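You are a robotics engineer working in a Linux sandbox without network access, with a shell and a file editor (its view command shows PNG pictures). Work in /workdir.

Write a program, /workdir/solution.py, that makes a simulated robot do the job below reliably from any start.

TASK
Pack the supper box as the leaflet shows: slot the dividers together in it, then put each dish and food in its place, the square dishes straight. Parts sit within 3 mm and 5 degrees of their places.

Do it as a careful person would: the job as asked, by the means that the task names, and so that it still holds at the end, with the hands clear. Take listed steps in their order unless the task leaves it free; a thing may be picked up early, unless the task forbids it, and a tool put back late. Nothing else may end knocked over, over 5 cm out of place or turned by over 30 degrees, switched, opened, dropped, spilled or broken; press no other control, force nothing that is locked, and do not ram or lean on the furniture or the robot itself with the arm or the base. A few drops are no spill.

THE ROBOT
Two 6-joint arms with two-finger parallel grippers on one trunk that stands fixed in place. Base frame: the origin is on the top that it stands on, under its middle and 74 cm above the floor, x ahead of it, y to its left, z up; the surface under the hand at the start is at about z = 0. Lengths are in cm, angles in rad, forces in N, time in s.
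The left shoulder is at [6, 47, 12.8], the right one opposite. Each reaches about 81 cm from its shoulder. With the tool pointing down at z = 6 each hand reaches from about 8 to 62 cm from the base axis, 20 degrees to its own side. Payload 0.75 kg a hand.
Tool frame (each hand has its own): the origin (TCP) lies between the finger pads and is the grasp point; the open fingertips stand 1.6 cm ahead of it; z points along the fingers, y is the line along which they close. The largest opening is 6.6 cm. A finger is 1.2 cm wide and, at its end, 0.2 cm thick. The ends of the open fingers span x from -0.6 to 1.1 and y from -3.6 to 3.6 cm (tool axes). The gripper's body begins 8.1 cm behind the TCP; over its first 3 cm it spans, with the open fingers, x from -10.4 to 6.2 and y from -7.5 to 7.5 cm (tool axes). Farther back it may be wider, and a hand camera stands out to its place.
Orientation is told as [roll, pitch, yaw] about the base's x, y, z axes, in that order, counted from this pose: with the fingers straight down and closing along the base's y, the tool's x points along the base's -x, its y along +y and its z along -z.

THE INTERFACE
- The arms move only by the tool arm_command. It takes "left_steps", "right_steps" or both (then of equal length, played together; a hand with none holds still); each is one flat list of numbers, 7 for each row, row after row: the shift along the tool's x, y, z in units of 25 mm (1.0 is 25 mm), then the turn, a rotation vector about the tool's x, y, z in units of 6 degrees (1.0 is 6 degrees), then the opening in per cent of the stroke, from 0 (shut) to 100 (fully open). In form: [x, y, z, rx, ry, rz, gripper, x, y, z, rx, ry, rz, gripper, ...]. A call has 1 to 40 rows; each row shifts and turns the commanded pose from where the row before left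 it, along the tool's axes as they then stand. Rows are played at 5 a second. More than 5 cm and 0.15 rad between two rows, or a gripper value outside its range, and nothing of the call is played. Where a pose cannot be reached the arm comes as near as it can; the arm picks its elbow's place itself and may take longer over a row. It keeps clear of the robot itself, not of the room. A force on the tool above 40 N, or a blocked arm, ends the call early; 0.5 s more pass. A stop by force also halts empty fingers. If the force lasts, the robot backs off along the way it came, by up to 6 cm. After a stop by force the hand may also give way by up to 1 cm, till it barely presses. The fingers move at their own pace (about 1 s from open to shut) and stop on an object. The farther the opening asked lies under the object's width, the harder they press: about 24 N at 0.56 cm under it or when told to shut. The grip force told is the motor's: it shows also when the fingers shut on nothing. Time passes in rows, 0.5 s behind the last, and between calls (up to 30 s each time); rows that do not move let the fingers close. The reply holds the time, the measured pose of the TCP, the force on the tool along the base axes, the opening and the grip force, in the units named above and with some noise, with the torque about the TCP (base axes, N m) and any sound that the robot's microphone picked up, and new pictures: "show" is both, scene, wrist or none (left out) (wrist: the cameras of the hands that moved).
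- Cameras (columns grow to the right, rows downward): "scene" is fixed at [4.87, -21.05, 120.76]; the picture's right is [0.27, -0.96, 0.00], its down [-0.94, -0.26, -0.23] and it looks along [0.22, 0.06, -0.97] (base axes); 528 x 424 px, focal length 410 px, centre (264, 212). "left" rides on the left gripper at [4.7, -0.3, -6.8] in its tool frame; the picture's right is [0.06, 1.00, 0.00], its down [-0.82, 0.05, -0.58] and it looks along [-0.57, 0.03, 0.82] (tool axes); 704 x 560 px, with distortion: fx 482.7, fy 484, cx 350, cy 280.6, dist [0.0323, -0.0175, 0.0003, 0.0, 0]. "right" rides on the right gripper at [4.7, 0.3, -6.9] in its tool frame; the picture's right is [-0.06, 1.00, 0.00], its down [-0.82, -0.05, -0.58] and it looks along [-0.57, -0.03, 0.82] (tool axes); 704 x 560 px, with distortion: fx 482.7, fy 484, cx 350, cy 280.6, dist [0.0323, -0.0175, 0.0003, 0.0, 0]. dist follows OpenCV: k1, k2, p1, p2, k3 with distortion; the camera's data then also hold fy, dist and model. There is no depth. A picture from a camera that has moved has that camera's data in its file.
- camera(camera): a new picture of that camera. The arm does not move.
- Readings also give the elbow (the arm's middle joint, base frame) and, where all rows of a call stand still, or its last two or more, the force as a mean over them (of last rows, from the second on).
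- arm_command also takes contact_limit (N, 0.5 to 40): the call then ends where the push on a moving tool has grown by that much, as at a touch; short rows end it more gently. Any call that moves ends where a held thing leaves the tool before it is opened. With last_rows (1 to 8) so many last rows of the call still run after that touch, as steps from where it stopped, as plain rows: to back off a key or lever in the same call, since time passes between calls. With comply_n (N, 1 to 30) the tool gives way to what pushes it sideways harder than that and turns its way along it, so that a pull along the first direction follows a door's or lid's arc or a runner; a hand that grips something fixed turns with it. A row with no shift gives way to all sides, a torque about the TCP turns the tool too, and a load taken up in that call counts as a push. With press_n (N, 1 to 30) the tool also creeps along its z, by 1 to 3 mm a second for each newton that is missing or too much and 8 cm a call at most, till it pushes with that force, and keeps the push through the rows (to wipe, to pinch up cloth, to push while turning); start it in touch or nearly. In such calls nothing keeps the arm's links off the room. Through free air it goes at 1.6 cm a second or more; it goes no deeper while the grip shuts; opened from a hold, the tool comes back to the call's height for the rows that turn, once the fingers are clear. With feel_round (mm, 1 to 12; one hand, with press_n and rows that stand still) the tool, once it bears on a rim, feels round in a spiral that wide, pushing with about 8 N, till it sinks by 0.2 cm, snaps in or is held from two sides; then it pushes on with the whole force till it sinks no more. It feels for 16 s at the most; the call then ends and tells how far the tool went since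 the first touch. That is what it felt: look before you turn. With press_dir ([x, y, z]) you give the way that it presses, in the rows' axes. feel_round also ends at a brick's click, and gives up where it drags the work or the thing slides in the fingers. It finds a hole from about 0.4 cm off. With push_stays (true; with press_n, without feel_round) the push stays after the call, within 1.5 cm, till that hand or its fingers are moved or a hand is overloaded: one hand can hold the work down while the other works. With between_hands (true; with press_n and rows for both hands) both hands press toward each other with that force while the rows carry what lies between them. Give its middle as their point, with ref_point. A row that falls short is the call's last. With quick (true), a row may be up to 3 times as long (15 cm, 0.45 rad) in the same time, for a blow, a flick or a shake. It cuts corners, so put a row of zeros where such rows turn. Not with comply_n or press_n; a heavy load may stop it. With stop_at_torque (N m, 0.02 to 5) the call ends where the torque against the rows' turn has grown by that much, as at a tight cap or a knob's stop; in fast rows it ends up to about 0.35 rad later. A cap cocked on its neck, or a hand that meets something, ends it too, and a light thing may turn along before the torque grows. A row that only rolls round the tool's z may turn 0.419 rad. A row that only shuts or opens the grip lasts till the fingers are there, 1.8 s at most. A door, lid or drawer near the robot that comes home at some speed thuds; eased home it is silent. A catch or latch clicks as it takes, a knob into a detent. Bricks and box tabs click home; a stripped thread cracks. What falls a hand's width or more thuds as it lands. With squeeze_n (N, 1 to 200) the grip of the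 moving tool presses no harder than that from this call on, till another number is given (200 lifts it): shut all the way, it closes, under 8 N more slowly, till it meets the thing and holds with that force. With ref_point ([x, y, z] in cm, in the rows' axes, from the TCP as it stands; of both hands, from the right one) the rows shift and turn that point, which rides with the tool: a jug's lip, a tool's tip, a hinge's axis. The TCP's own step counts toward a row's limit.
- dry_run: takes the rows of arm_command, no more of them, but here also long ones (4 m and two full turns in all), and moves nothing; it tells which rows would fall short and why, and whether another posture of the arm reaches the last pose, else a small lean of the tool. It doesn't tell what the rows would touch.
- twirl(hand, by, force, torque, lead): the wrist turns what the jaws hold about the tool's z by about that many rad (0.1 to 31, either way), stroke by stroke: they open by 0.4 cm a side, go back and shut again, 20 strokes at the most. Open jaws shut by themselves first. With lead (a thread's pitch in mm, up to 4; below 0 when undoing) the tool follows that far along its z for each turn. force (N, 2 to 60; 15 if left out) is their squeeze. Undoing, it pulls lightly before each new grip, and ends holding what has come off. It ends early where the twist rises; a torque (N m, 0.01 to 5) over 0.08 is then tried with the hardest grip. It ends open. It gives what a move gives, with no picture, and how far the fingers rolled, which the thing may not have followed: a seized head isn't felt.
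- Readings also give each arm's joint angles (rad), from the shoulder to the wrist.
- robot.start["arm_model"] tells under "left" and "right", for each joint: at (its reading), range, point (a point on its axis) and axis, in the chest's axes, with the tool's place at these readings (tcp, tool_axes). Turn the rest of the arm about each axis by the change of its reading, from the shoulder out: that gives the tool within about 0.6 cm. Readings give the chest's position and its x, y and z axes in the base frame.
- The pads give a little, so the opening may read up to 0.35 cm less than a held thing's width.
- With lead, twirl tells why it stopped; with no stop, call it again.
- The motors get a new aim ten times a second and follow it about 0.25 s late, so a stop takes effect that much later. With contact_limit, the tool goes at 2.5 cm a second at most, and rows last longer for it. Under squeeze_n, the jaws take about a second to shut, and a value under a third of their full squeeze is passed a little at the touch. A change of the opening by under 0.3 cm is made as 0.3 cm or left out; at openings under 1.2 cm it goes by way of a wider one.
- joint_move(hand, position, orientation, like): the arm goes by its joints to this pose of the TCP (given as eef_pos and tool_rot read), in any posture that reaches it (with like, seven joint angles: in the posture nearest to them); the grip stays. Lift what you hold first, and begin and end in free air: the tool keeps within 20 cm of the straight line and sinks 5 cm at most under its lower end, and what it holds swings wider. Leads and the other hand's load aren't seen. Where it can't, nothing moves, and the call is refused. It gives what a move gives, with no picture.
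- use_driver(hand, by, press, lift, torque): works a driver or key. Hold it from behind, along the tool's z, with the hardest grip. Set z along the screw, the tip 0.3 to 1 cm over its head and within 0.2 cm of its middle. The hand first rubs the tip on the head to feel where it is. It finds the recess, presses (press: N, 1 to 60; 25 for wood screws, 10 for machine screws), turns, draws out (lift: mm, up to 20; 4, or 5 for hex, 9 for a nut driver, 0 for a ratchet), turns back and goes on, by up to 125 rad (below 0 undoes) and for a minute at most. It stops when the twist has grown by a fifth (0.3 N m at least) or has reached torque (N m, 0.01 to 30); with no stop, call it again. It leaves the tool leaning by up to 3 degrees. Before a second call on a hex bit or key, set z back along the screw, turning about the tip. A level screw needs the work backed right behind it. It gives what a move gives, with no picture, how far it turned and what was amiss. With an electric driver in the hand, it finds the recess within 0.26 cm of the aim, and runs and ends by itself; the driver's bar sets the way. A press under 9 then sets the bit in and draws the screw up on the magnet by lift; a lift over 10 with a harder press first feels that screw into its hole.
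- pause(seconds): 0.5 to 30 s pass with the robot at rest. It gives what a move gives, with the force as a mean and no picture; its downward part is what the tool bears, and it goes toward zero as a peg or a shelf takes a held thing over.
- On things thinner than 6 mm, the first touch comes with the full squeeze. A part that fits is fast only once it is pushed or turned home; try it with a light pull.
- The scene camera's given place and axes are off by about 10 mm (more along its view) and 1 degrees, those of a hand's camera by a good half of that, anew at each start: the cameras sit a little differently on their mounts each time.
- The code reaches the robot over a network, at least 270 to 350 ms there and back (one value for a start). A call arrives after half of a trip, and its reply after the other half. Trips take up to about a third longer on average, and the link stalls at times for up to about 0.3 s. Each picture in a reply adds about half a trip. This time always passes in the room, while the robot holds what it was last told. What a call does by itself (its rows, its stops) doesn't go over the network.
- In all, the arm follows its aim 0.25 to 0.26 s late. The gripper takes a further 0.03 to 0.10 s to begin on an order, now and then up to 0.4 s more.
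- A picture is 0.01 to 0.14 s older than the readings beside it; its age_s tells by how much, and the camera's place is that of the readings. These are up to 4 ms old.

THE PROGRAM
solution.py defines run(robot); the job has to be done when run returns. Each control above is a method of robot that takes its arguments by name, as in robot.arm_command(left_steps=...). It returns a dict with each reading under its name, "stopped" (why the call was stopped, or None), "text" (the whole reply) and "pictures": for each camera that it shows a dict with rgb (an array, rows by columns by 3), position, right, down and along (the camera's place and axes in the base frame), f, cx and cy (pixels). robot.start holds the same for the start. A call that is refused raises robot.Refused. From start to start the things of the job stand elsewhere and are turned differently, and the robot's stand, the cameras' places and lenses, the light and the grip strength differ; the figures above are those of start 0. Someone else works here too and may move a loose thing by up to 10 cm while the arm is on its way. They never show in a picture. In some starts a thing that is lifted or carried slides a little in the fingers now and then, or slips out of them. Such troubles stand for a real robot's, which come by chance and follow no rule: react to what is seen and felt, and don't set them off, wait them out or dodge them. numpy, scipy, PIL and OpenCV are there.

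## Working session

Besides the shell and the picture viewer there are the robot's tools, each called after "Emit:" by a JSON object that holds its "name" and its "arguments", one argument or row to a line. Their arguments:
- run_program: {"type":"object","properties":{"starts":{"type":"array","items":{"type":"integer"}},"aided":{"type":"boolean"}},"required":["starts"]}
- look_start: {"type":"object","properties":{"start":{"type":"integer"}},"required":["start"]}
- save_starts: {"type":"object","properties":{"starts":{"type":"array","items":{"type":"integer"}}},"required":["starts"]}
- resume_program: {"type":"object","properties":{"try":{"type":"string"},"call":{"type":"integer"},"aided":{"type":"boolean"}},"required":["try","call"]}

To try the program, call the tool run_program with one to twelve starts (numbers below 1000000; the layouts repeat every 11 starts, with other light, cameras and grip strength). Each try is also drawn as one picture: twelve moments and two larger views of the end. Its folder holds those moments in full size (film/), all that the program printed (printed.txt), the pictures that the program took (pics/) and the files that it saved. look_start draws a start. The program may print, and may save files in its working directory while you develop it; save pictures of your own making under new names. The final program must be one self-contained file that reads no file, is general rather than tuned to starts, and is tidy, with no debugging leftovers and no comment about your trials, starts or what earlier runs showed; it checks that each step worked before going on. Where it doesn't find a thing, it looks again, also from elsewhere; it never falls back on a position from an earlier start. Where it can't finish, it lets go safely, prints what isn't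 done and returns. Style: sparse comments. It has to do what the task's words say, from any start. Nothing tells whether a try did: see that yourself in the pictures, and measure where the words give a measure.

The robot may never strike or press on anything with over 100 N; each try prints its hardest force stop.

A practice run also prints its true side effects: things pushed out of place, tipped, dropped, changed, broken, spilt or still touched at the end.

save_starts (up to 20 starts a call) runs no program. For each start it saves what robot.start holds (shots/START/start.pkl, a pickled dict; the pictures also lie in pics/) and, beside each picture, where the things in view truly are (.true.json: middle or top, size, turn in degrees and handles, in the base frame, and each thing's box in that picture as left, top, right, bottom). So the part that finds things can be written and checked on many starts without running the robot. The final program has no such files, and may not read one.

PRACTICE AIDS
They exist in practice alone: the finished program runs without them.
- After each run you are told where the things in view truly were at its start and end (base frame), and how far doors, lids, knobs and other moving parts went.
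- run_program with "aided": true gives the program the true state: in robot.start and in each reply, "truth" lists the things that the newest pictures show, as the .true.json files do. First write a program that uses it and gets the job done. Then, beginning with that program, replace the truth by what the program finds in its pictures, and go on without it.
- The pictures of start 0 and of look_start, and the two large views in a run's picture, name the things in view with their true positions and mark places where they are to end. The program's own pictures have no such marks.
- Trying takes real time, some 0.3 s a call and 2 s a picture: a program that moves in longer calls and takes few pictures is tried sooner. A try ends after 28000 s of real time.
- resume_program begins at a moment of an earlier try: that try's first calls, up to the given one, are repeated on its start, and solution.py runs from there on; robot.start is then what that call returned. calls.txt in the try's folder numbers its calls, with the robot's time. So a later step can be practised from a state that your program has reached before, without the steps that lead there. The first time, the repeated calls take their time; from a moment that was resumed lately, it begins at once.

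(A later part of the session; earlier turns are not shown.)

Emit:
{"name": "run_program", "arguments": {
  "starts": [22,23,24,25,26,27,28,29,30,31,32],
  "aided": true
}}

```text
start 22: the program ran to its end; ended at 970 s after 394 calls; force stops 0; side effects: sb long is still touched; picture: runs/022_start22/film.png
truly, at the start (base frame, cm): lacquer supper box middle [37.7, -15.2, 2.2], turned -67.0 degrees; long divider middle [43.3, 18.2, 2.4], turned -99.0 degrees; short divider middle [34.5, 19.6, 2.4], turned -99.0 degrees; short divider middle [38.9, 18.9, 2.4], turned -99.0 degrees; little blue bowl middle [11.2, 3.5, 1.3], turned -157.0 degrees; square white dish middle [3.3, 16.6, 0.9], turned 41.0 degrees; square green dish middle [17.5, 17.6, 0.9], turned -172.0 degrees; simmered radish round middle [49.9, -35.9, 1.6], turned -104.0 degrees; grilled salmon piece middle [47.9, -42.1, 1.2], turned 10.0 degrees; moulded rice cake middle [20.5, -58.0, 1.9], turned 84.0 degrees; lidded soy pot middle [35.1, -45.0, 3.7], turned 158.0 degrees; pink bean sweet middle [42.5, -61.2, 1.6], turned -164.0 degrees; food board middle [32.4, -46.0, 0.6], turned -90.0 degrees; pickled plums jar middle [68.9, 44.0, 4.3], turned -78.0 degrees; divider rack middle [38.9, 18.9, 0.8], turned -99.0 degrees; rice seasoning jar middle [67.7, 35.0, 4.8], turned -96.0 degrees
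truly, at the end (base frame, cm): lacquer supper box middle [34.0, -39.2, 5.5], turned -91.0 degrees; long divider middle [37.9, -39.1, 8.0], turned -65.0 degrees; short divider middle [34.2, 19.6, 2.4], turned -99.0 degrees; short divider middle [38.7, 19.0, 2.4], turned -99.0 degrees; little blue bowl middle [11.2, 3.5, 1.3], turned -157.0 degrees; square white dish middle [3.3, 16.6, 0.9], turned 41.0 degrees; square green dish middle [17.5, 17.6, 0.9], turned -172.0 degrees; simmered radish round middle [49.9, -35.9, 1.6], turned -104.0 degrees; grilled salmon piece middle [47.9, -42.1, 1.2], turned 10.0 degrees; moulded rice cake middle [20.5, -58.0, 1.9], turned 84.0 degrees; food board middle [32.5, -46.1, 0.6], turned -90.0 degrees; rice vinegar bottle middle [68.9, -65.0, 10.0], turned -99.0 degrees; leaflet middle [65.6, -13.1, 13.3], turned -90.0 degrees; divider rack middle [38.7, 19.0, 0.8], turned -99.0 degrees; pickled shallots jar middle [67.7, -75.0, 4.5], turned -86.0 degrees
Packing the long divider: the long divider did not enter its slots.
Packing the long divider: the left arm has no free way.
Packing the long divider: the box was not found again.
Packing the long divider: the box was not found again.
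Packing the long divider: the box was not where it had been.
Packing the long divider: the box was not where it had been.
Packing the long divider: the box was not where it had been.
Packing the long divider: the box was not where it had been.
Packing the long divider: the box was not where it had been.
Packing the long divider: the box was not found again.
Packing the long divider: the box was not found again.
Packing the long divider: the box was not where it had been.
Packing the long divider: the box was not where it had been.
Packing the long divider: the box was not where it had been.
Packing the long divider: the box was not found again.

start 23: the program ran to its end; ended at 1119 s after 457 calls; force stops 0; side effects: sb short0 is still touched; picture: runs/022_start23/film.png
truly, at the start (base frame, cm): lacquer supper box middle [41.9, 1.3, 2.2], turned 91.0 degrees; long divider middle [49.5, 31.8, 2.4], turned -110.0 degrees; short divider middle [41.0, 34.8, 2.4], turned -110.0 degrees; short divider middle [45.3, 33.3, 2.4], turned -110.0 degrees; little blue bowl middle [24.5, 20.1, 1.3], turned 7.0 degrees; square white dish middle [11.6, 18.5, 0.9], turned 17.0 degrees; square green dish middle [19.0, 37.7, 0.9], turned -124.0 degrees; simmered radish round middle [41.7, -46.1, 1.6], turned 33.0 degrees; grilled salmon piece middle [26.3, -26.1, 1.2], turned 135.0 degrees; rolled omelette slice middle [49.4, -29.5, 1.2], turned -7.0 degrees; moulded rice cake middle [25.2, -42.6, 1.9], turned -141.0 degrees; lidded soy pot middle [33.3, -21.4, 3.7], turned 54.0 degrees; pink bean sweet middle [24.8, -34.1, 1.6], turned 8.0 degrees; food board middle [37.4, -31.0, 0.6], turned -90.0 degrees; divider rack middle [45.3, 33.3, 0.8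], turned -110.0 degrees; leaflet middle [67.0, 5.3, 13.3], turned -91.0 degrees
truly, at the end (base frame, cm): lacquer supper box middle [46.1, 24.5, 3.7], turned -34.0 degrees; long divider middle [46.1, 24.5, 3.9], turned 146.0 degrees; short divider middle [23.9, 8.3, 16.1], turned -136.0 degrees; short divider middle [42.4, 27.0, 4.1], turned 56.0 degrees; little blue bowl middle [24.5, 20.1, 1.3], turned 7.0 degrees; square white dish middle [11.6, 18.5, 0.9], turned 17.0 degrees; square green dish middle [19.0, 37.7, 0.9], turned -124.0 degrees; simmered radish round middle [41.7, -46.1, 1.6], turned 33.0 degrees; grilled salmon piece middle [26.3, -26.1, 1.2], turned 135.0 degrees; rolled omelette slice middle [49.4, -29.5, 1.2], turned -7.0 degrees; moulded rice cake middle [25.2, -42.6, 1.9], turned -141.0 degrees; lidded soy pot middle [33.3, -21.4, 3.7], turned 54.0 degrees; pink bean sweet middle [24.8, -34.1, 1.6], turned 8.0 degrees; divider rack middle [45.1, 33.5, 0.8], turned -111.0 degrees
Packing the short divider: the short divider did not enter its slots.
Packing the short divider: the short divider did not enter its slots.
Packing the short divider: the short divider did not enter its slots.
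Packing the short divider: the short divider cannot be seen in the hand.
Packing the short divider: the short divider was not where it had been.
Packing the short divider: the short divider cannot be seen in the hand.
Packing the short divider: the short divider cannot be seen in the hand.
Packing the short divider: the short divider cannot be seen in the hand.
Packing the short divider: the short divider was not where it had been.
Packing the short divider: the short divider cannot be seen in the hand.
Packing the short divider: the short divider cannot be seen in the hand.
Packing the short divider: the short divider cannot be seen in the hand.
Packing the short divider: the short divider cannot be seen in the hand.
Packing the short divider: the short divider cannot be seen in the hand.
Packing the short divider: the short divider cannot be seen in the hand.

start 24: the program ran to its end; ended at 615 s after 242 calls; force stops 2, the hardest at 40 N; side effects: sb short1 is still touched; picture: runs/022_start24/film.png
truly, at the start (base frame, cm): lacquer supper box middle [26.3, -14.7, 2.2], turned 177.0 degrees; long divider middle [47.5, 14.8, 2.4], turned -109.0 degrees; short divider middle [39.0, 17.7, 2.4], turned -109.0 degrees; short divider middle [43.3, 16.2, 2.4], turned -109.0 degrees; little blue bowl middle [12.7, 27.1, 1.3], turned -144.0 degrees; square white dish middle [28.1, 7.2, 0.9], turned 108.0 degrees; square green dish middle [12.4, 6.3, 0.9], turned 88.0 degrees; simmered radish round middle [20.9, -49.3, 1.6], turned -160.0 degrees; grilled salmon piece middle [49.4, -37.3, 1.2], turned 175.0 degrees; rolled omelette slice middle [45.2, -27.6, 1.2], turned -174.0 degrees; moulded rice cake middle [44.9, -55.5, 1.9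], turned -159.0 degrees; lidded soy pot middle [25.7, -60.6, 1.9], turned 0.0 degrees; pink bean sweet middle [15.8, -36.0, 1.6], turned -152.0 degrees; food board middle [33.2, -44.8, 0.6], turned -91.0 degrees; divider rack middle [43.3, 16.2, 0.8], turned -109.0 degrees; leaflet middle [65.2, -13.3, 13.3], turned -93.0 degrees
truly, at the end (base frame, cm): lacquer supper box middle [25.3, -7.7, 3.7], turned -177.0 degrees; long divider middle [25.3, -7.7, 3.9], turned -177.0 degrees; short divider middle [38.9, 17.8, 2.4], turned -109.0 degrees; short divider middle [20.8, -8.0, 4.1], turned -87.0 degrees; square white dish middle [28.1, 7.2, 0.9], turned 108.0 degrees; square green dish middle [12.4, 6.3, 0.9], turned 88.0 degrees; simmered radish round middle [20.9, -49.3, 1.6], turned -160.0 degrees; grilled salmon piece middle [49.4, -37.3, 1.2], turned 175.0 degrees; rolled omelette slice middle [45.2, -27.6, 1.2], turned -174.0 degrees; moulded rice cake middle [44.9, -55.5, 1.9], turned -159.0 degrees; lidded soy pot middle [25.7, -60.6, 1.9], turned 0.0 degrees; pink bean sweet middle [15.8, -36.0, 1.6], turned -152.0 degrees; food board middle [33.2, -44.8, 0.6], turned -91.0 degrees; divider rack middle [43.1, 16.3, 0.8], turned -109.0 degrees; leaflet middle [65.2, -13.3, 13.3], turned -93.0 degrees
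Packing the long divider: the long divider did not enter its slots.
Packing the short divider: the short divider did not enter its slots.
Packing the short divider: the left arm has no free way.
Packing the short divider: the left arm has no free way.
Packing the short divider: the left arm has no free way.
Packing the short divider: the left arm has no free way.
Packing the short divider: the left arm has no free way.
Packing the short divider: the left arm has no free way.
Packing the short divider: the left arm was stopped (stopped in row 6 (left hand): the force on the tool passed its limit at 40 N (the readings are from after the stop); the commanded pose is now the measured one).
Packing the short divider: the left arm was stopped (stopped in row 4 (left hand): the force on the tool passed its limit at 40 N (the readings are from after the stop); the commanded pose is now the measured one).
Packing the short divider: the left arm has no free way.
Giving up: the left arm was stopped (stopped in row 9 (left hand): the arm was blocked; the commanded pose is now the measured one). Not in place: short divider, short divider, green dish, white dish, blue bowl, omelette, salmon, radish, bean sweet, soy pot, rice cake
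The left arm is not folded away: the left arm has no free way.

start 25: the program ran to its end; ended at 1151 s after 487 calls; force stops 1, the hardest at 43 N; side effects: sb long is still touched; picture: runs/022_start25/film.png
truly, at the start (base frame, cm): lacquer supper box middle [26.9, -14.2, 2.2], turned 161.0 degrees; long divider middle [52.1, 16.0, 2.4], turned -96.0 degrees; short divider middle [43.2, 17.0, 2.4], turned -96.0 degrees; short divider middle [47.6, 16.5, 2.4], turned -96.0 degrees; little blue bowl middle [50.7, -5.7, 1.3], turned -124.0 degrees; square white dish middle [14.9, 10.7, 0.9], turned 180.0 degrees; square green dish middle [21.4, 32.7, 0.9], turned -134.0 degrees; simmered radish round middle [58.8, -54.8, 1.7], turned -72.0 degrees; grilled salmon piece middle [36.2, -46.2, 2.4], turned -37.0 degrees; rolled omelette slice middle [47.4, -63.1, 1.2], turned 33.0 degrees; moulded rice cake middle [24.6, -35.6, 1.9], turned 7.0 degrees; lidded soy pot middle [52.6, -33.9, 1.9], turned -73.0 degrees; pink bean sweet middle [48.5, -50.8, 2.8], turned 169.0 degrees; food board middle [43.5, -49.1, 0.6], turned -71.0 degrees; divider rack middle [47.6, 16.5, 0.8], turned -96.0 degrees; pickled plums jar middle [73.9, 44.0, 4.3], turned -78.0 degrees
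truly, at the end (base frame, cm): lacquer supper box middle [32.6, -10.2, 5.1], turned -109.0 degrees; long divider middle [32.7, -10.1, 5.4], turned 71.0 degrees; short divider middle [42.9, 17.1, 2.4], turned -96.0 degrees; short divider middle [34.1, -5.9, 4.3], turned -19.0 degrees; little blue bowl middle [51.7, -3.9, 1.3], turned -144.0 degrees; square white dish middle [14.9, 10.7, 0.9], turned 180.0 degrees; square green dish middle [21.4, 32.7, 0.9], turned -134.0 degrees; simmered radish round middle [58.8, -54.8, 1.7], turned -72.0 degrees; grilled salmon piece middle [36.2, -46.2, 2.4], turned -37.0 degrees; rolled omelette slice middle [47.4, -63.1, 1.2], turned 33.0 degrees; moulded rice cake middle [24.6, -35.6, 1.9], turned 7.0 degrees; lidded soy pot middle [52.6, -33.9, 1.9], turned -73.0 degrees; pink bean sweet middle [48.5, -50.8, 2.8], turned 169.0 degrees; food board middle [43.5, -49.1, 0.6], turned -71.0 degrees; divider rack middle [47.3, 16.6, 0.8], turned -96.0 degrees; leaflet middle [69.0, -4.5, 13.3], turned -95.0 degrees
Packing the short divider: the right arm was stopped (stopped in row 3 (right hand): the force on the tool passed its limit at 43 N (the readings are from after the stop); the commanded pose is now the measured one).
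Packing the short divider: the box was not found again.
Packing the short divider: the box was not found again.
Packing the short divider: the box was not found again.
Packing the short divider: the box was not found again.
Packing the short divider: the box was not found again.
Packing the short divider: the box was not found again.
Packing the short divider: the box was not found again.
Packing the short divider: the box was not found again.
Packing the short divider: the box was not found again.
Packing the short divider: the box was not found again.
Packing the short divider: the box was not found again.
Packing the short divider: the box was not found again.
Packing the short divider: the box was not found again.
Packing the short divider: the box was not found again.

start 26: the program ran to its end; ended at 1865 s after 797 calls; force stops 0; side effects: none; picture: runs/022_start26/film.png
truly, at the start (base frame, cm): lacquer supper box middle [27.0, -10.3, 2.2], turned 160.0 degrees; long divider middle [47.2, 20.6, 2.4], turned -92.0 degrees; short divider middle [38.2, 21.0, 2.4], turned -92.0 degrees; short divider middle [42.7, 20.8, 2.4], turned -92.0 degrees; little blue bowl middle [25.8, 11.0, 1.3], turned 110.0 degrees; square white dish middle [31.2, 27.2, 0.9], turned 177.0 degrees; square green dish middle [14.3, 31.2, 0.9], turned 169.0 degrees; simmered radish round middle [16.0, -37.5, 1.6], turned -15.0 degrees; grilled salmon piece middle [36.8, -41.4, 2.4], turned -146.0 degrees; rolled omelette slice middle [35.3, -58.1, 1.2], turned -173.0 degrees; moulded rice cake middle [42.7, -50.0, 2.6], turned -168.0 degrees; lidded soy pot middle [44.9, -36.1, 2.5], turned 77.0 degrees; pink bean sweet middle [18.4, -29.4, 1.6],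 turned 50.0 degrees; divider rack middle [42.7, 20.8, 0.8], turned -92.0 degrees; leaflet middle [60.7, -11.7, 13.3], turned -86.0 degrees; food board middle [32.4, -41.0, 0.6], turned -90.0 degrees
truly, at the end (base frame, cm): lacquer supper box middle [26.6, -9.8, 2.2], turned 161.0 degrees; long divider middle [26.6, -9.8, 2.4], turned -19.0 degrees; short divider middle [22.3, -8.2, 2.4], turned -109.0 degrees; short divider middle [30.9, -11.3, 2.4], turned -109.0 degrees; little blue bowl middle [33.8, -17.2, 1.9], turned -30.0 degrees; square white dish middle [25.0, -14.2, 1.5], turned 161.0 degrees; square green dish middle [16.3, -11.0, 1.5], turned -20.0 degrees; simmered radish round middle [33.7, -17.2, 2.7], turned -33.0 degrees; grilled salmon piece middle [25.1, -14.1, 2.3], turned 161.0 degrees; rolled omelette slice middle [16.3, -11.0, 2.3], turned 161.0 degrees; moulded rice cake middle [36.8, -8.4, 2.5], turned 60.0 degrees; lidded soy pot middle [28.1, -5.3, 3.1], turned 111.0 degrees; pink bean sweet middle [19.6, -2.2, 2.2], turned 39.0 degrees; food board middle [32.4, -41.0, 0.6], turned -90.0 degrees; leaflet middle [60.7, -11.7, 13.3], turned -86.0 degrees; divider rack middle [42.3, 20.9, 0.8], turned -92.0 degrees
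Packing the short divider: the short divider did not enter its slots.
Packing the short divider: the short divider did not enter its slots.
Packing the short divider: the short divider did not enter its slots.
Packing the green dish: the box was not where it had been.
Packing the green dish: the box was not where it had been.
Packing the green dish: the box was not where it had been.
Packing the green dish: the box was not where it had been.
Packing the green dish: the box was not where it had been.
Packing the green dish: the box was not where it had been.
Packing the white dish: the white dish was not where it had been.
Packing the rice cake: the rice cake was not gripped well.
Packing the rice cake: the rice cake was not gripped well.
Packing the rice cake: the rice cake was not gripped well.
Packing the rice cake: the rice cake was not gripped well.
The supper box is packed.

start 27: the program ran to its end; ended at 499 s after 182 calls; force stops 2, the hardest at 40 N; side effects: sb long is still touched; sb long does not stay where it was left; picture: runs/022_start27/film.png
truly, at the start (base frame, cm): lacquer supper box middle [30.0, -14.3, 2.2], turned -84.0 degrees; long divider middle [37.5, 15.8, 2.4], turned -107.0 degrees; short divider middle [28.9, 18.4, 2.4], turned -107.0 degrees; short divider middle [33.2, 17.1, 2.4], turned -107.0 degrees; little blue bowl middle [8.8, 6.1, 1.3], turned -67.0 degrees; square white dish middle [55.8, 8.6, 0.9], turned 78.0 degrees; square green dish middle [16.2, 19.7, 0.9], turned 14.0 degrees; grilled salmon piece middle [46.3, -20.6, 1.2], turned -51.0 degrees; rolled omelette slice middle [18.2, -33.1, 1.2], turned 30.0 degrees; moulded rice cake middle [45.9, -27.7, 1.9], turned 77.0 degrees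; lidded soy pot middle [45.3, -36.4, 2.5], turned 134.0 degrees; pink bean sweet middle [18.7, -41.4, 1.6], turned -163.0 degrees; pickled plums jar middle [68.9, 44.0, 4.3], turned -78.0 degrees; rice seasoning jar middle [67.7, 35.0, 4.8], turned -96.0 degrees; food board middle [32.4, -46.0, 0.6], turned -90.0 degrees; divider rack middle [33.2, 17.1, 0.8], turned -107.0 degrees
truly, at the end (base frame, cm): lacquer supper box middle [26.8, -7.1, 9.3], turned -77.0 degrees; long divider middle [26.8, -7.1, 9.6], turned -77.0 degrees; short divider middle [28.6, 18.5, 2.4], turned -107.0 degrees; short divider middle [32.9, 17.2, 2.4], turned -107.0 degrees; little blue bowl middle [8.8, 6.1, 1.3], turned -67.0 degrees; square white dish middle [55.8, 8.6, 0.9], turned 78.0 degrees; square green dish middle [16.2, 19.7, 0.9], turned 14.0 degrees; simmered radish round middle [29.7, -62.3, 1.6], turned -46.0 degrees; grilled salmon piece middle [46.3, -20.6, 1.2], turned -51.0 degrees; rolled omelette slice middle [18.2, -33.1, 1.2], turned 30.0 degrees; moulded rice cake middle [45.9, -27.7, 1.9], turned 77.0 degrees; lidded soy pot middle [45.3, -36.4, 2.5], turned 134.0 degrees; pink bean sweet middle [18.7, -41.4, 1.6], turned -163.0 degrees; divider rack middle [32.9, 17.2, 0.8], turned -107.0 degrees; food board middle [32.4, -46.0, 0.6], turned -90.0 degrees; leaflet middle [63.4, -20.8, 13.3], turned -95.0 degrees
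Packing the long divider: the long divider did not enter its slots.
Packing the long divider: the long divider did not enter its slots.
Packing the long divider: the long divider did not enter its slots.
Packing the long divider: the left arm was stopped (stopped in row 6 (left hand): the arm was blocked; the commanded pose is now the measured one).
Packing the long divider: the left arm was stopped (stopped in row 6 (left hand): the arm was blocked; the commanded pose is now the measured one).
Packing the long divider: the left arm was stopped (stopped in row 4 (left hand): the force on the tool passed its limit at 40 N (the readings are from after the stop); the commanded pose is now the measured one).
Packing the long divider: the left arm was stopped (stopped in row 4 (left hand): the force on the tool passed its limit at 40 N (the readings are from after the stop); the commanded pose is now the measured one).
Packing the long divider: the left arm was stopped (stopped in row 3 (left hand): the arm was blocked; the commanded pose is now the measured one).
Giving up: the left arm was stopped (stopped in row 14 (left hand): the arm was blocked; the commanded pose is now the measured one). Not in place: long divider, short divider, short divider, green dish, white dish, blue bowl, omelette, salmon, radish, bean sweet, soy pot, rice cake
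The left arm is not folded away: the left arm has no free way.

start 28: the program ran to its end; ended at 629 s after 263 calls; force stops 0; side effects: sb short1 is still touched; picture: runs/022_start28/film.png
truly, at the start (base frame, cm): lacquer supper box middle [35.4, -6.4, 2.2], turned -82.0 degrees; long divider middle [52.1, 21.4, 2.4], turned -80.0 degrees; short divider middle [43.3, 19.9, 2.4], turned -80.0 degrees; short divider middle [47.7, 20.6, 2.4], turned -80.0 degrees; little blue bowl middle [44.4, 36.0, 1.3], turned 21.0 degrees; square white dish middle [19.6, 14.8, 0.9], turned -82.0 degrees; square green dish middle [19.6, 33.4, 0.9], turned 29.0 degrees; simmered radish round middle [40.1, -56.7, 1.6], turned 143.0 degrees; grilled salmon piece middle [55.6, -14.4, 1.2], turned -62.0 degrees; rolled omelette slice middle [42.9, -30.6, 2.4], turned 16.0 degrees; moulded rice cake middle [21.5, -28.3, 1.9], turned 13.0 degrees; lidded soy pot middle [24.8, -51.3, 2.5], turned 36.0 degrees; pink bean sweet middle [50.0, -28.9, 1.6], turned 44.0 degrees; divider rack middle [47.7, 20.6, 0.8], turned -80.0 degrees; food board middle [37.4, -41.0, 0.6], turned -90.0 degrees; leaflet middle [70.2, -14.3, 13.3], turned -89.0 degrees
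truly, at the end (base frame, cm): lacquer supper box middle [35.5, -6.7, 2.2], turned -82.0 degrees; long divider middle [35.5, -6.7, 2.4], turned -82.0 degrees; short divider middle [43.0, 19.8, 2.4], turned -80.0 degrees; short divider middle [36.0, -11.2, 5.3], turned -172.0 degrees; little blue bowl middle [44.4, 36.0, 1.3], turned 21.0 degrees; square white dish middle [19.6, 14.8, 0.9], turned -82.0 degrees; square green dish middle [19.6, 33.4, 0.9], turned 29.0 degrees; simmered radish round middle [40.1, -56.7, 1.6], turned 143.0 degrees; grilled salmon piece middle [55.6, -14.4, 1.2], turned -62.0 degrees; rolled omelette slice middle [42.9, -30.6, 2.4], turned 16.0 degrees; moulded rice cake middle [21.5, -28.3, 1.9], turned 13.0 degrees; pink bean sweet middle [50.0, -28.9, 1.6], turned 44.0 degrees; divider rack middle [47.5, 20.6, 0.8], turned -80.0 degrees; food board middle [37.4, -41.0, 0.6], turned -90.0 degrees; leaflet middle [70.2, -14.3, 13.3], turned -89.0 degrees; rice seasoning jar middle [72.7, 40.0, 4.8], turned -96.0 degrees
Packing the short divider: the short divider did not enter its slots.
Packing the short divider: the right arm has no straight way.
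Packing the short divider: the right arm has no straight way.
Packing the short divider: the right arm has no straight way.
Packing the short divider: the right arm has no straight way.
Packing the short divider: the right arm has no straight way.
Packing the short divider: the right arm has no straight way.
Packing the short divider: the right arm has no straight way.
Packing the short divider: the right arm has no straight way.
Packing the short divider: the right arm has no straight way.
Packing the short divider: the right arm has no straight way.
Packing the short divider: the right arm has no straight way.
Packing the short divider: the right arm has no straight way.
Packing the short divider: the right arm has no straight way.
Packing the short divider: the right arm has no straight way.

start 29: the program ran to its end; ended at 1342 s after 562 calls; force stops 1, the hardest at 40 N; side effects: sb long is still touched; picture: runs/022_start29/film.png
truly, at the start (base frame, cm): lacquer supper box middle [27.9, -10.2, 2.2], turned 74.0 degrees; long divider middle [50.3, 25.3, 2.4], turned -87.0 degrees; short divider middle [41.3, 24.8, 2.4], turned -87.0 degrees; short divider middle [45.8, 25.0, 2.4], turned -87.0 degrees; little blue bowl middle [50.1, -12.8, 1.3], turned -24.0 degrees; square white dish middle [67.9, 17.5, 0.9], turned 19.0 degrees; square green dish middle [14.1, 22.5, 0.9], turned 81.0 degrees; simmered radish round middle [26.1, -32.9, 1.6], turned -70.0 degrees; grilled salmon piece middle [54.5, -28.5, 1.2], turned 172.0 degrees; rolled omelette slice middle [33.8, -52.1, 2.4], turned 4.0 degrees; moulded rice cake middle [25.0, -51.9, 1.9], turned 127.0 degrees; lidded soy pot middle [51.4, -45.7, 2.5], turned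 -42.0 degrees; pink bean sweet middle [49.1, -36.5, 1.6], turned 12.0 degrees; divider rack middle [45.8, 25.0, 0.8], turned -87.0 degrees; food board middle [37.4, -41.0, 0.6], turned -90.0 degrees; leaflet middle [68.1, -11.1, 13.3], turned -89.0 degrees
truly, at the end (base frame, cm): lacquer supper box middle [30.6, -12.4, 6.9], turned 74.0 degrees; long divider middle [30.6, -12.4, 7.2], turned -106.0 degrees; short divider middle [31.8, -8.0, 7.5], turned -16.0 degrees; short divider middle [29.3, -16.7, 6.7], turned -16.0 degrees; little blue bowl middle [50.1, -12.8, 1.3], turned -24.0 degrees; square white dish middle [67.9, 17.5, 0.9], turned 19.0 degrees; square green dish middle [14.1, 22.5, 0.9], turned 81.0 degrees; simmered radish round middle [26.1, -32.9, 1.6], turned -70.0 degrees; grilled salmon piece middle [54.5, -28.5, 1.2], turned 172.0 degrees; rolled omelette slice middle [33.8, -52.1, 2.4], turned 4.0 degrees; moulded rice cake middle [25.0, -51.9, 1.9], turned 127.0 degrees; lidded soy pot middle [51.4, -45.7, 2.5], turned -42.0 degrees; pink bean sweet middle [49.1, -36.5, 1.6], turned 12.0 degrees; divider rack middle [45.6, 25.1, 0.8], turned -86.0 degrees; food board middle [37.4, -41.0, 0.6], turned -90.0 degrees; leaflet middle [68.1, -11.1, 13.3], turned -89.0 degrees
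Packing the short divider: the right arm was stopped (stopped in row 3 (right hand): the force on the tool passed its limit at 40 N (the readings are from after the stop); the commanded pose is now the measured one).
Packing the short divider: the box was not found again.
Packing the short divider: the box was not where it had been.
Packing the short divider: the box was not found again.
Packing the short divider: the box was not found again.
Packing the short divider: the box was not found again.
Packing the short divider: the box was not found again.
Packing the short divider: the box was not found again.
Packing the short divider: the box was not found again.
Packing the short divider: the box was not found again.
Packing the short divider: the box was not found again.
Packing the short divider: the box was not found again.
Packing the short divider: the box was not found again.
Packing the short divider: the box was not found again.
Packing the short divider: the box was not found again.

start 30: the program ran to its end; ended at 835 s after 323 calls; force stops 0; side effects: sb short1 is still touched; picture: runs/022_start30/film.png
truly, at the start (base frame, cm): lacquer supper box middle [23.1, 7.2, 2.2], turned -7.0 degrees; long divider middle [51.1, 29.6, 2.4], turned -89.0 degrees; short divider middle [42.1, 29.5, 2.4], turned -89.0 degrees; short divider middle [46.6, 29.6, 2.4], turned -89.0 degrees; little blue bowl middle [30.1, 25.1, 1.3], turned 2.0 degrees; square white dish middle [15.8, 30.5, 0.9], turned -146.0 degrees; square green dish middle [23.5, 40.2, 0.9], turned -71.0 degrees; simmered radish round middle [45.3, -29.5, 1.6], turned 108.0 degrees; grilled salmon piece middle [49.0, -6.1, 1.2], turned -166.0 degrees; rolled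 omelette slice middle [20.4, -15.7, 1.2], turned -51.0 degrees; moulded rice cake middle [39.8, -17.9, 3.1], turned 25.0 degrees; lidded soy pot middle [38.7, -28.6, 3.7], turned 100.0 degrees; pink bean sweet middle [20.0, -36.3, 1.6], turned -29.0 degrees; divider rack middle [46.6, 29.6, 0.8], turned -89.0 degrees; food board middle [32.4, -26.0, 0.6], turned -90.0 degrees; leaflet middle [66.0, 7.0, 13.3], turned -90.0 degrees
truly, at the end (base frame, cm): lacquer supper box middle [23.2, 6.9, 2.2], turned -6.0 degrees; long divider middle [23.2, 6.9, 2.4], turned 174.0 degrees; short divider middle [41.7, 29.5, 2.4], turned -89.0 degrees; short divider middle [18.7, 7.5, 5.4], turned -97.0 degrees; little blue bowl middle [30.1, 25.1, 1.3], turned 2.0 degrees; square green dish middle [23.5, 40.2, 0.9], turned -71.0 degrees; simmered radish round middle [45.3, -29.5, 1.6], turned 108.0 degrees; grilled salmon piece middle [49.0, -6.1, 1.2], turned -166.0 degrees; rolled omelette slice middle [20.4, -15.7, 1.2], turned -51.0 degrees; moulded rice cake middle [39.8, -17.9, 3.1], turned 25.0 degrees; lidded soy pot middle [38.7, -28.6, 3.7], turned 100.0 degrees; pink bean sweet middle [20.0, -36.3, 1.6], turned -29.0 degrees; food board middle [32.4, -26.0, 0.6], turned -90.0 degrees; divider rack middle [46.1, 29.6, 0.8], turned -89.0 degrees; rice vinegar bottle middle [68.9, -45.0, 10.0], turned -99.0 degrees; pickled shallots jar middle [67.7, -55.0, 4.5], turned -86.0 degrees
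Taking stock: the soy pot was not found.
Packing the short divider: the short divider did not enter its slots.
Packing the short divider: the short divider did not enter its slots.
Packing the short divider: the short divider did not enter its slots.
Packing the short divider: the short divider did not enter its slots.
Packing the short divider: the short divider did not enter its slots.
Packing the short divider: the left arm has no free way.
Packing the short divider: the left arm has no free way.
Packing the short divider: the left arm has no free way.
Packing the short divider: the left arm has no free way.
Packing the short divider: the left arm has no free way.
Packing the short divider: the left arm has no free way.
Packing the short divider: the left arm has no free way.
Packing the short divider: the left arm has no free way.
Packing the short divider: the left arm has no free way.

start 31: the program ran to its end; ended at 554 s after 225 calls; force stops 0; side effects: sb short1 is still touched; picture: runs/022_start31/film.png
truly, at the start (base frame, cm): lacquer supper box middle [38.1, 1.9, 2.2], turned -177.0 degrees; long divider middle [53.2, 34.9, 2.4], turned -86.0 degrees; short divider middle [44.3, 34.4, 2.4], turned -86.0 degrees; short divider middle [48.7, 34.6, 2.4], turned -86.0 degrees; little blue bowl middle [28.6, 18.2, 1.3], turned -42.0 degrees; square white dish middle [22.9, 30.3, 0.9], turned -29.0 degrees; square green dish middle [25.0, 46.6, 0.9], turned -127.0 degrees; simmered radish round middle [23.9, -37.1, 1.6], turned -108.0 degrees; grilled salmon piece middle [49.9, -16.1, 1.2], turned -88.0 degrees; rolled omelette slice middle [33.9, -19.6, 2.1], turned 43.0 degrees; moulded rice cake middle [42.9, -25.1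, 3.1], turned 123.0 degrees; lidded soy pot middle [52.4, -29.3, 2.5], turned -108.0 degrees; pink bean sweet middle [31.3, -45.0, 2.8], turned -31.0 degrees; food board middle [37.4, -33.1, 0.6], turned -91.0 degrees; divider rack middle [48.7, 34.6, 0.8], turned -86.0 degrees; leaflet middle [68.2, 0.2, 13.3], turned -94.0 degrees
truly, at the end (base frame, cm): lacquer supper box middle [38.1, 1.8, 2.2], turned -177.0 degrees; long divider middle [38.1, 1.8, 2.4], turned 3.0 degrees; short divider middle [44.3, 34.4, 2.4], turned -86.0 degrees; short divider middle [33.5, 1.6, 5.7], turned -87.0 degrees; little blue bowl middle [28.6, 18.2, 1.3], turned -42.0 degrees; square white dish middle [22.9, 30.3, 0.9], turned -29.0 degrees; square green dish middle [25.0, 46.6, 0.9], turned -127.0 degrees; simmered radish round middle [23.9, -37.1, 1.6], turned -108.0 degrees; grilled salmon piece middle [49.9, -16.1, 1.2], turned -88.0 degrees; rolled omelette slice middle [33.9, -19.6, 2.1], turned 43.0 degrees; moulded rice cake middle [42.9, -25.1, 3.1], turned 123.0 degrees; lidded soy pot middle [52.4, -29.3, 2.5], turned -108.0 degrees; pink bean sweet middle [31.3, -45.0, 2.8], turned -31.0 degrees; leaflet middle [68.2, 0.2, 13.3], turned -94.0 degrees; food board middle [37.4, -33.1, 0.6], turned -91.0 degrees; divider rack middle [48.8, 34.7, 0.8], turned -86.0 degrees
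Packing the short divider: the short divider did not enter its slots.
Packing the short divider: the short divider did not enter its slots.
Packing the short divider: the left arm has no straight way.
Packing the short divider: the left arm has no straight way.
Packing the short divider: the left arm has no straight way.
Packing the short divider: the left arm has no straight way.
Packing the short divider: the left arm has no straight way.
Packing the short divider: the left arm has no straight way.
Packing the short divider: the left arm has no straight way.
Packing the short divider: the left arm has no straight way.
Packing the short divider: the left arm has no straight way.
Packing the short divider: the left arm has no straight way.
Packing the short divider: the left arm has no straight way.
Packing the short divider: the left arm has no straight way.
Packing the short divider: the left arm has no straight way.

start 32: the program ran to its end; ended at 1169 s after 518 calls; force stops 2, the hardest at 40 N; side effects: sb short0 is still touched; picture: runs/022_start32/film.png
truly, at the start (base frame, cm): lacquer supper box middle [31.5, -14.6, 2.2], turned -32.0 degrees; long divider middle [43.3, 16.6, 2.4], turned -105.0 degrees; short divider middle [34.6, 18.9, 2.4], turned -105.0 degrees; short divider middle [38.9, 17.8, 2.4], turned -105.0 degrees; little blue bowl middle [20.8, 6.9, 1.3], turned 92.0 degrees; square white dish middle [14.1, 25.8, 0.9], turned 133.0 degrees; square green dish middle [61.6, 13.2, 0.9], turned 110.0 degrees; simmered radish round middle [53.8, -39.3, 1.6], turned 3.0 degrees; grilled salmon piece middle [53.1, -19.1, 1.2], turned 175.0 degrees; rolled omelette slice middle [24.3, -34.1, 1.2], turned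 177.0 degrees; moulded rice cake middle [29.8, -49.8, 3.1], turned -72.0 degrees; lidded soy pot middle [37.6, -45.6, 3.7], turned -126.0 degrees; pink bean sweet middle [23.8, -41.0, 1.6], turned -24.0 degrees; divider rack middle [38.9, 17.8, 0.8], turned -105.0 degrees; food board middle [38.0, -47.0, 0.6], turned -90.0 degrees; leaflet middle [67.9, -17.6, 13.3], turned -87.0 degrees
truly, at the end (base frame, cm): lacquer supper box middle [22.5, -20.0, 2.2], turned -47.0 degrees; long divider middle [22.5, -20.0, 2.4], turned -47.0 degrees; short divider middle [19.9, -16.1, 7.8], turned -138.0 degrees; short divider middle [25.6, -23.4, 2.4], turned -137.0 degrees; little blue bowl middle [23.8, 8.3, 1.3], turned 39.0 degrees; square white dish middle [14.1, 25.8, 0.9], turned 133.0 degrees; square green dish middle [61.6, 13.2, 0.9], turned 110.0 degrees; simmered radish round middle [53.8, -39.3, 1.6], turned 3.0 degrees; grilled salmon piece middle [53.1, -19.1, 1.2], turned 175.0 degrees; rolled omelette slice middle [22.2, -36.5, 1.2], turned 143.0 degrees; moulded rice cake middle [29.8, -49.8, 3.1], turned -72.0 degrees; lidded soy pot middle [37.6, -45.6, 3.7], turned -126.0 degrees; pink bean sweet middle [23.8, -41.0, 1.6], turned -24.0 degrees; divider rack middle [38.8, 17.8, 0.8], turned -105.0 degrees; food board middle [38.0, -47.0, 0.6], turned -90.0 degrees; leaflet middle [67.9, -17.6, 13.3], turned -87.0 degrees
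Packing the short divider: the short divider did not enter its slots.
Packing the short divider: the short divider did not enter its slots.
Packing the short divider: the short divider did not enter its slots.
Packing the short divider: the short divider did not enter its slots.
Packing the short divider: the short divider did not enter its slots.
Packing the short divider: the left arm was stopped (stopped in row 6 (left hand): the arm was blocked; the commanded pose is now the measured one).
Packing the short divider: the left arm was stopped (stopped in row 4 (left hand): the force on the tool passed its limit at 40 N (the readings are from after the stop); the commanded pose is now the measured one).
Packing the short divider: the left arm was stopped (stopped in row 4 (left hand): the force on the tool passed its limit at 40 N (the readings are from after the stop); the commanded pose is now the measured one).
Packing the short divider: the box was not where it had been.
Packing the short divider: the box was not where it had been.
Packing the short divider: the box was not where it had been.
Packing the short divider: the box was not where it had been.
Packing the short divider: the box was not where it had been.
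Packing the short divider: the box was not where it had been.
Packing the short divider: the box was not where it had been.
```

```bash
cd /workdir; for s in 22 24 27; do echo == $s; grep -E " (watch|shaken|ends|PRINT|seat|deliver|gripped) " runs/022_start$s/log.txt | cut -d' ' -f1,4- | cut -c1-170 | head -22; done
```

```text
== 22
127 gripped 0.48 0.60 [-0.02 -0.05 0.05 0. 0. -0. ]
128 deliver long divider left 0.47 1.82
134 watch long divider 0.97 <37.35 -14.60 6.12 y-66.8 t6.0> [-0.23 0.06 -0.75] [0.21 4.92 0.03] TRUE d[-0.05 -0.01 -0.02] y-0.1 t6
140 shaken [[-0.23 0.01 3.26] [-0.23 -0.07 3.06]] 3.90 -6.60 -1.00
144 watch long divider 0.96 <37.30 -14.66 5.80 y-66.6 t5.0> [-0.24 -0.01 0.24] [0.11 4.55 0.45] TRUE d[ 0.1 -0.03 -0. ] y-0.3 t5
144 ends [[-0.56 -0.1 4.57] [-0.67 0.03 2.25]]
145 shaken [[-0.25 0.13 3.25] [-0.25 -0.05 3.07]] 2.50 -3.50 -2.00
149 watch long divider 0.96 <37.38 -14.63 5.45 y-66.9 t3.4> [-0.21 0.01 -0.11] [-0.1 3.03 0.4 ] TRUE d[ 0.04 0.01 -0.05] y-0.0 t3
149 ends [[-0.53 0.04 3.85] [-0.58 0.06 2.26]]
150 shaken [[-0.28 -0.01 3.41] [-0.28 -0.06 3.16]] 2.30 -3.70 2.00
154 watch long divider 0.96 <37.40 -14.67 5.47 y-66.9 t3.6> [-0.15 0.08 -0.22] [-0.1 3.04 0.14] TRUE d[0. 0.01 0.13] y-0.0 t3
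154 ends [[-0.5 0.03 3.91] [-0.55 0.05 2.24]]
154 PRINT Packing the long divider: the long divider did not enter its slots.
155 deliver long divider left inf -1.00
156 PRINT Packing the long divider: the left arm has no free way.
157 deliver long divider left inf -1.00
162 watch long divider 0.99 <18.87 1.74 18.37 y-53.1 t31.1> [ 0.15 -0.02 -0.61] [-1.14 1.97 -0.96] TRUE d[-12.57 -3.34 0.03] y26.2 t31
171 gripped 0.51 0.60 [-0.11 -0.01 0.15 -0. -0. 0. ]
173 deliver long divider right 0.02 5.96
187 PRINT Packing the long divider: the box was not found again.
189 deliver long divider right 0.02 5.96
203 PRINT Packing the long divider: the box was not found again.
== 24
110 gripped 0.49 0.60 [-0.17 0.05 0.18 -0.01 0.01 -0. ]
111 deliver long divider right 0.10 1.37
118 watch long divider 0.98 <26.41 -14.77 7.71 y176.6 t0.5> [ 0.08 0.23 -0.39] [ 0.12 0.1 -0.21] TRUE d[-0.08 -0.14 0.09] y-0.6 t1
124 shaken [[-0.08 -0.01 3.24] [-0.08 0.01 3.15]] 0.00 1.50 0.50
128 watch long divider 0.95 <26.68 -14.16 5.75 y176.6 t0.8> [ 0.1 -0.07 0.15] [ 0.1 -0.99 -0.53] TRUE d[-0.01 -0.13 0.05] y-0.5 t1
128 ends [[ 0.05 0.05 3.16] [ 0.04 -0.18 3.54]]
129 shaken [[-0.01 0.03 3.42] [-0.01 -0.16 3.26]] -0.90 1.80 3.40
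133 watch long divider 0.94 <26.73 -14.18 5.71 y176.5 t1.2> [-0.03 -0. -0.03] [ 0.1 -1.45 -0.18] TRUE d[ 0.04 -0.15 0.09] y-0.4 t2
133 ends [[ 0.01 0.07 3.05] [ 0. -0.2 3.57]]
134 shaken [[-0.07 0.02 3.38] [-0.07 -0.06 3.27]] 2.50 6.30 -0.10
138 watch long divider 0.95 <26.77 -14.24 5.70 y176.7 t1.4> [-0.01 0. -0.02] [ 0.11 -1.58 -0.24] TRUE d[ 0.08 -0.1 -0. ] y-0.6 t1
138 ends [[-0.02 0.08 2.99] [-0.03 -0.11 3.62]]
138 PRINT Packing the long divider: the long divider did not enter its slots.
139 deliver long divider right 0.15 1.23
140 shaken [[-0.05 0.12 3.29] [-0.05 -0.01 3.21]] 2.00 2.70 -1.00
144 watch long divider 0.96 <26.69 -14.22 5.65 y176.9 t0.8> [ 0.05 -0.07 0. ] [ 0.09 -0.96 0.13] TRUE d[-0.01 0.01 -0.05] y0.1 t1
144 ends [[ 0.04 0.03 3.07] [ 0.03 -0.04 3.44]]
145 shaken [[ 0.02 0.07 3.31] [ 0.02 -0.03 3.22]] -1.20 2.40 1.70
149 watch long divider 0.97 <26.77 -14.24 5.61 y176.9 t0.7> [-0.09 -0.02 -0.05] [ 0.05 -0.93 -0.01] TRUE d[ 0.07 -0.01 -0.01] y0.2 t1
149 ends [[-0.04 0.05 3.04] [-0.05 -0.04 3.38]]
162 seat 3.20 0.02 right 0.00
199 gripped 0.49 0.60 [-0.06 -0.04 0.2 0. -0.01 0.01]
== 27
104 gripped 0.51 0.60 [ 0.04 -0.11 0.04 0. -0. 0. ]
105 deliver long divider left 0.25 3.54
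111 watch long divider 0.77 <29.62 -13.50 6.24 y-83.7 t2.0> [-0.3 -0.09 -0.6 ] [-0.03 1.03 0.06] TRUE d[ 0.04 0.05 -0.04] y0.3 t2
120 shaken [[-0.17 -0.07 3.06] [-0.17 -0.28 2.76]] 1.90 -4.20 0.30
124 watch long divider 0.96 <29.91 -14.25 5.92 y-83.9 t1.1> [0.25 0.09 0.62] [-0.02 -1.7 -0.08] TRUE d[-0.02 -0.02 -0.02] y0.5 t1
124 ends [[ 0.14 0.04 3.27] [ 0.14 -0.21 3.77]]
125 shaken [[-0.07 0.07 3.27] [-0.07 -0.15 3.24]] 3.10 -4.70 3.40
129 watch long divider 0.95 <29.92 -14.21 5.71 y-83.6 t1.3> [ 0.14 -0.03 0.05] [ 0.2 -1.41 0.25] TRUE d[-0.08 -0.03 -0.01] y0.2 t1
129 ends [[ 0.11 -0. 3. ] [ 0.1 -0.12 3.62]]
130 shaken [[-0.08 -0.04 3.24] [-0.08 -0.13 3.15]] 2.40 -4.80 1.70
134 watch long divider 0.95 <29.89 -14.07 5.71 y-83.7 t1.3> [0. 0.01 0.12] [ 0.02 -1.5 -0.09] TRUE d[-0.04 -0.01 -0.01] y0.3 t2
134 ends [[-0.03 -0.01 3.01] [-0.04 -0.14 3.61]]
134 PRINT Packing the long divider: the long divider did not enter its slots.
135 deliver long divider left 0.38 4.11
136 shaken [[-0.15 -0.02 3.33] [-0.15 -0.11 3.18]] 1.50 -2.20 5.20
140 watch long divider 0.91 <29.96 -14.14 5.65 y-83.8 t1.5> [ 0.14 0.04 -0. ] [-0.04 -1.83 -0.22] TRUE d[-0. 0.02 -0.05] y0.4 t2
140 ends [[ 0.05 0.08 2.9 ] [ 0.04 -0.12 3.61]]
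141 shaken [[-0.07 0.04 3.2 ] [-0.07 -0.11 3.19]] 2.70 -5.50 0.00
145 watch long divider 0.76 <29.88 -14.05 5.68 y-83.7 t1.3> [-0.02 -0.06 0.08] [-0.01 -1.34 0.06] TRUE d[ 0.08 -0.01 -0.08] y0.3 t1
145 ends [[-0.05 -0.03 2.97] [-0.06 -0.15 3.59]]
146 shaken [[-0.03 0.04 3.15] [-0.03 -0.18 3.06]] 2.30 -4.50 -0.50
150 watch long divider 0.94 <29.91 -14.12 5.61 y-83.7 t1.7> [ 0.01 -0. 0.1 ] [ 0.02 -1.92 0.14] TRUE d[-0.09 -0.02 -0.01] y0.3 t2
```

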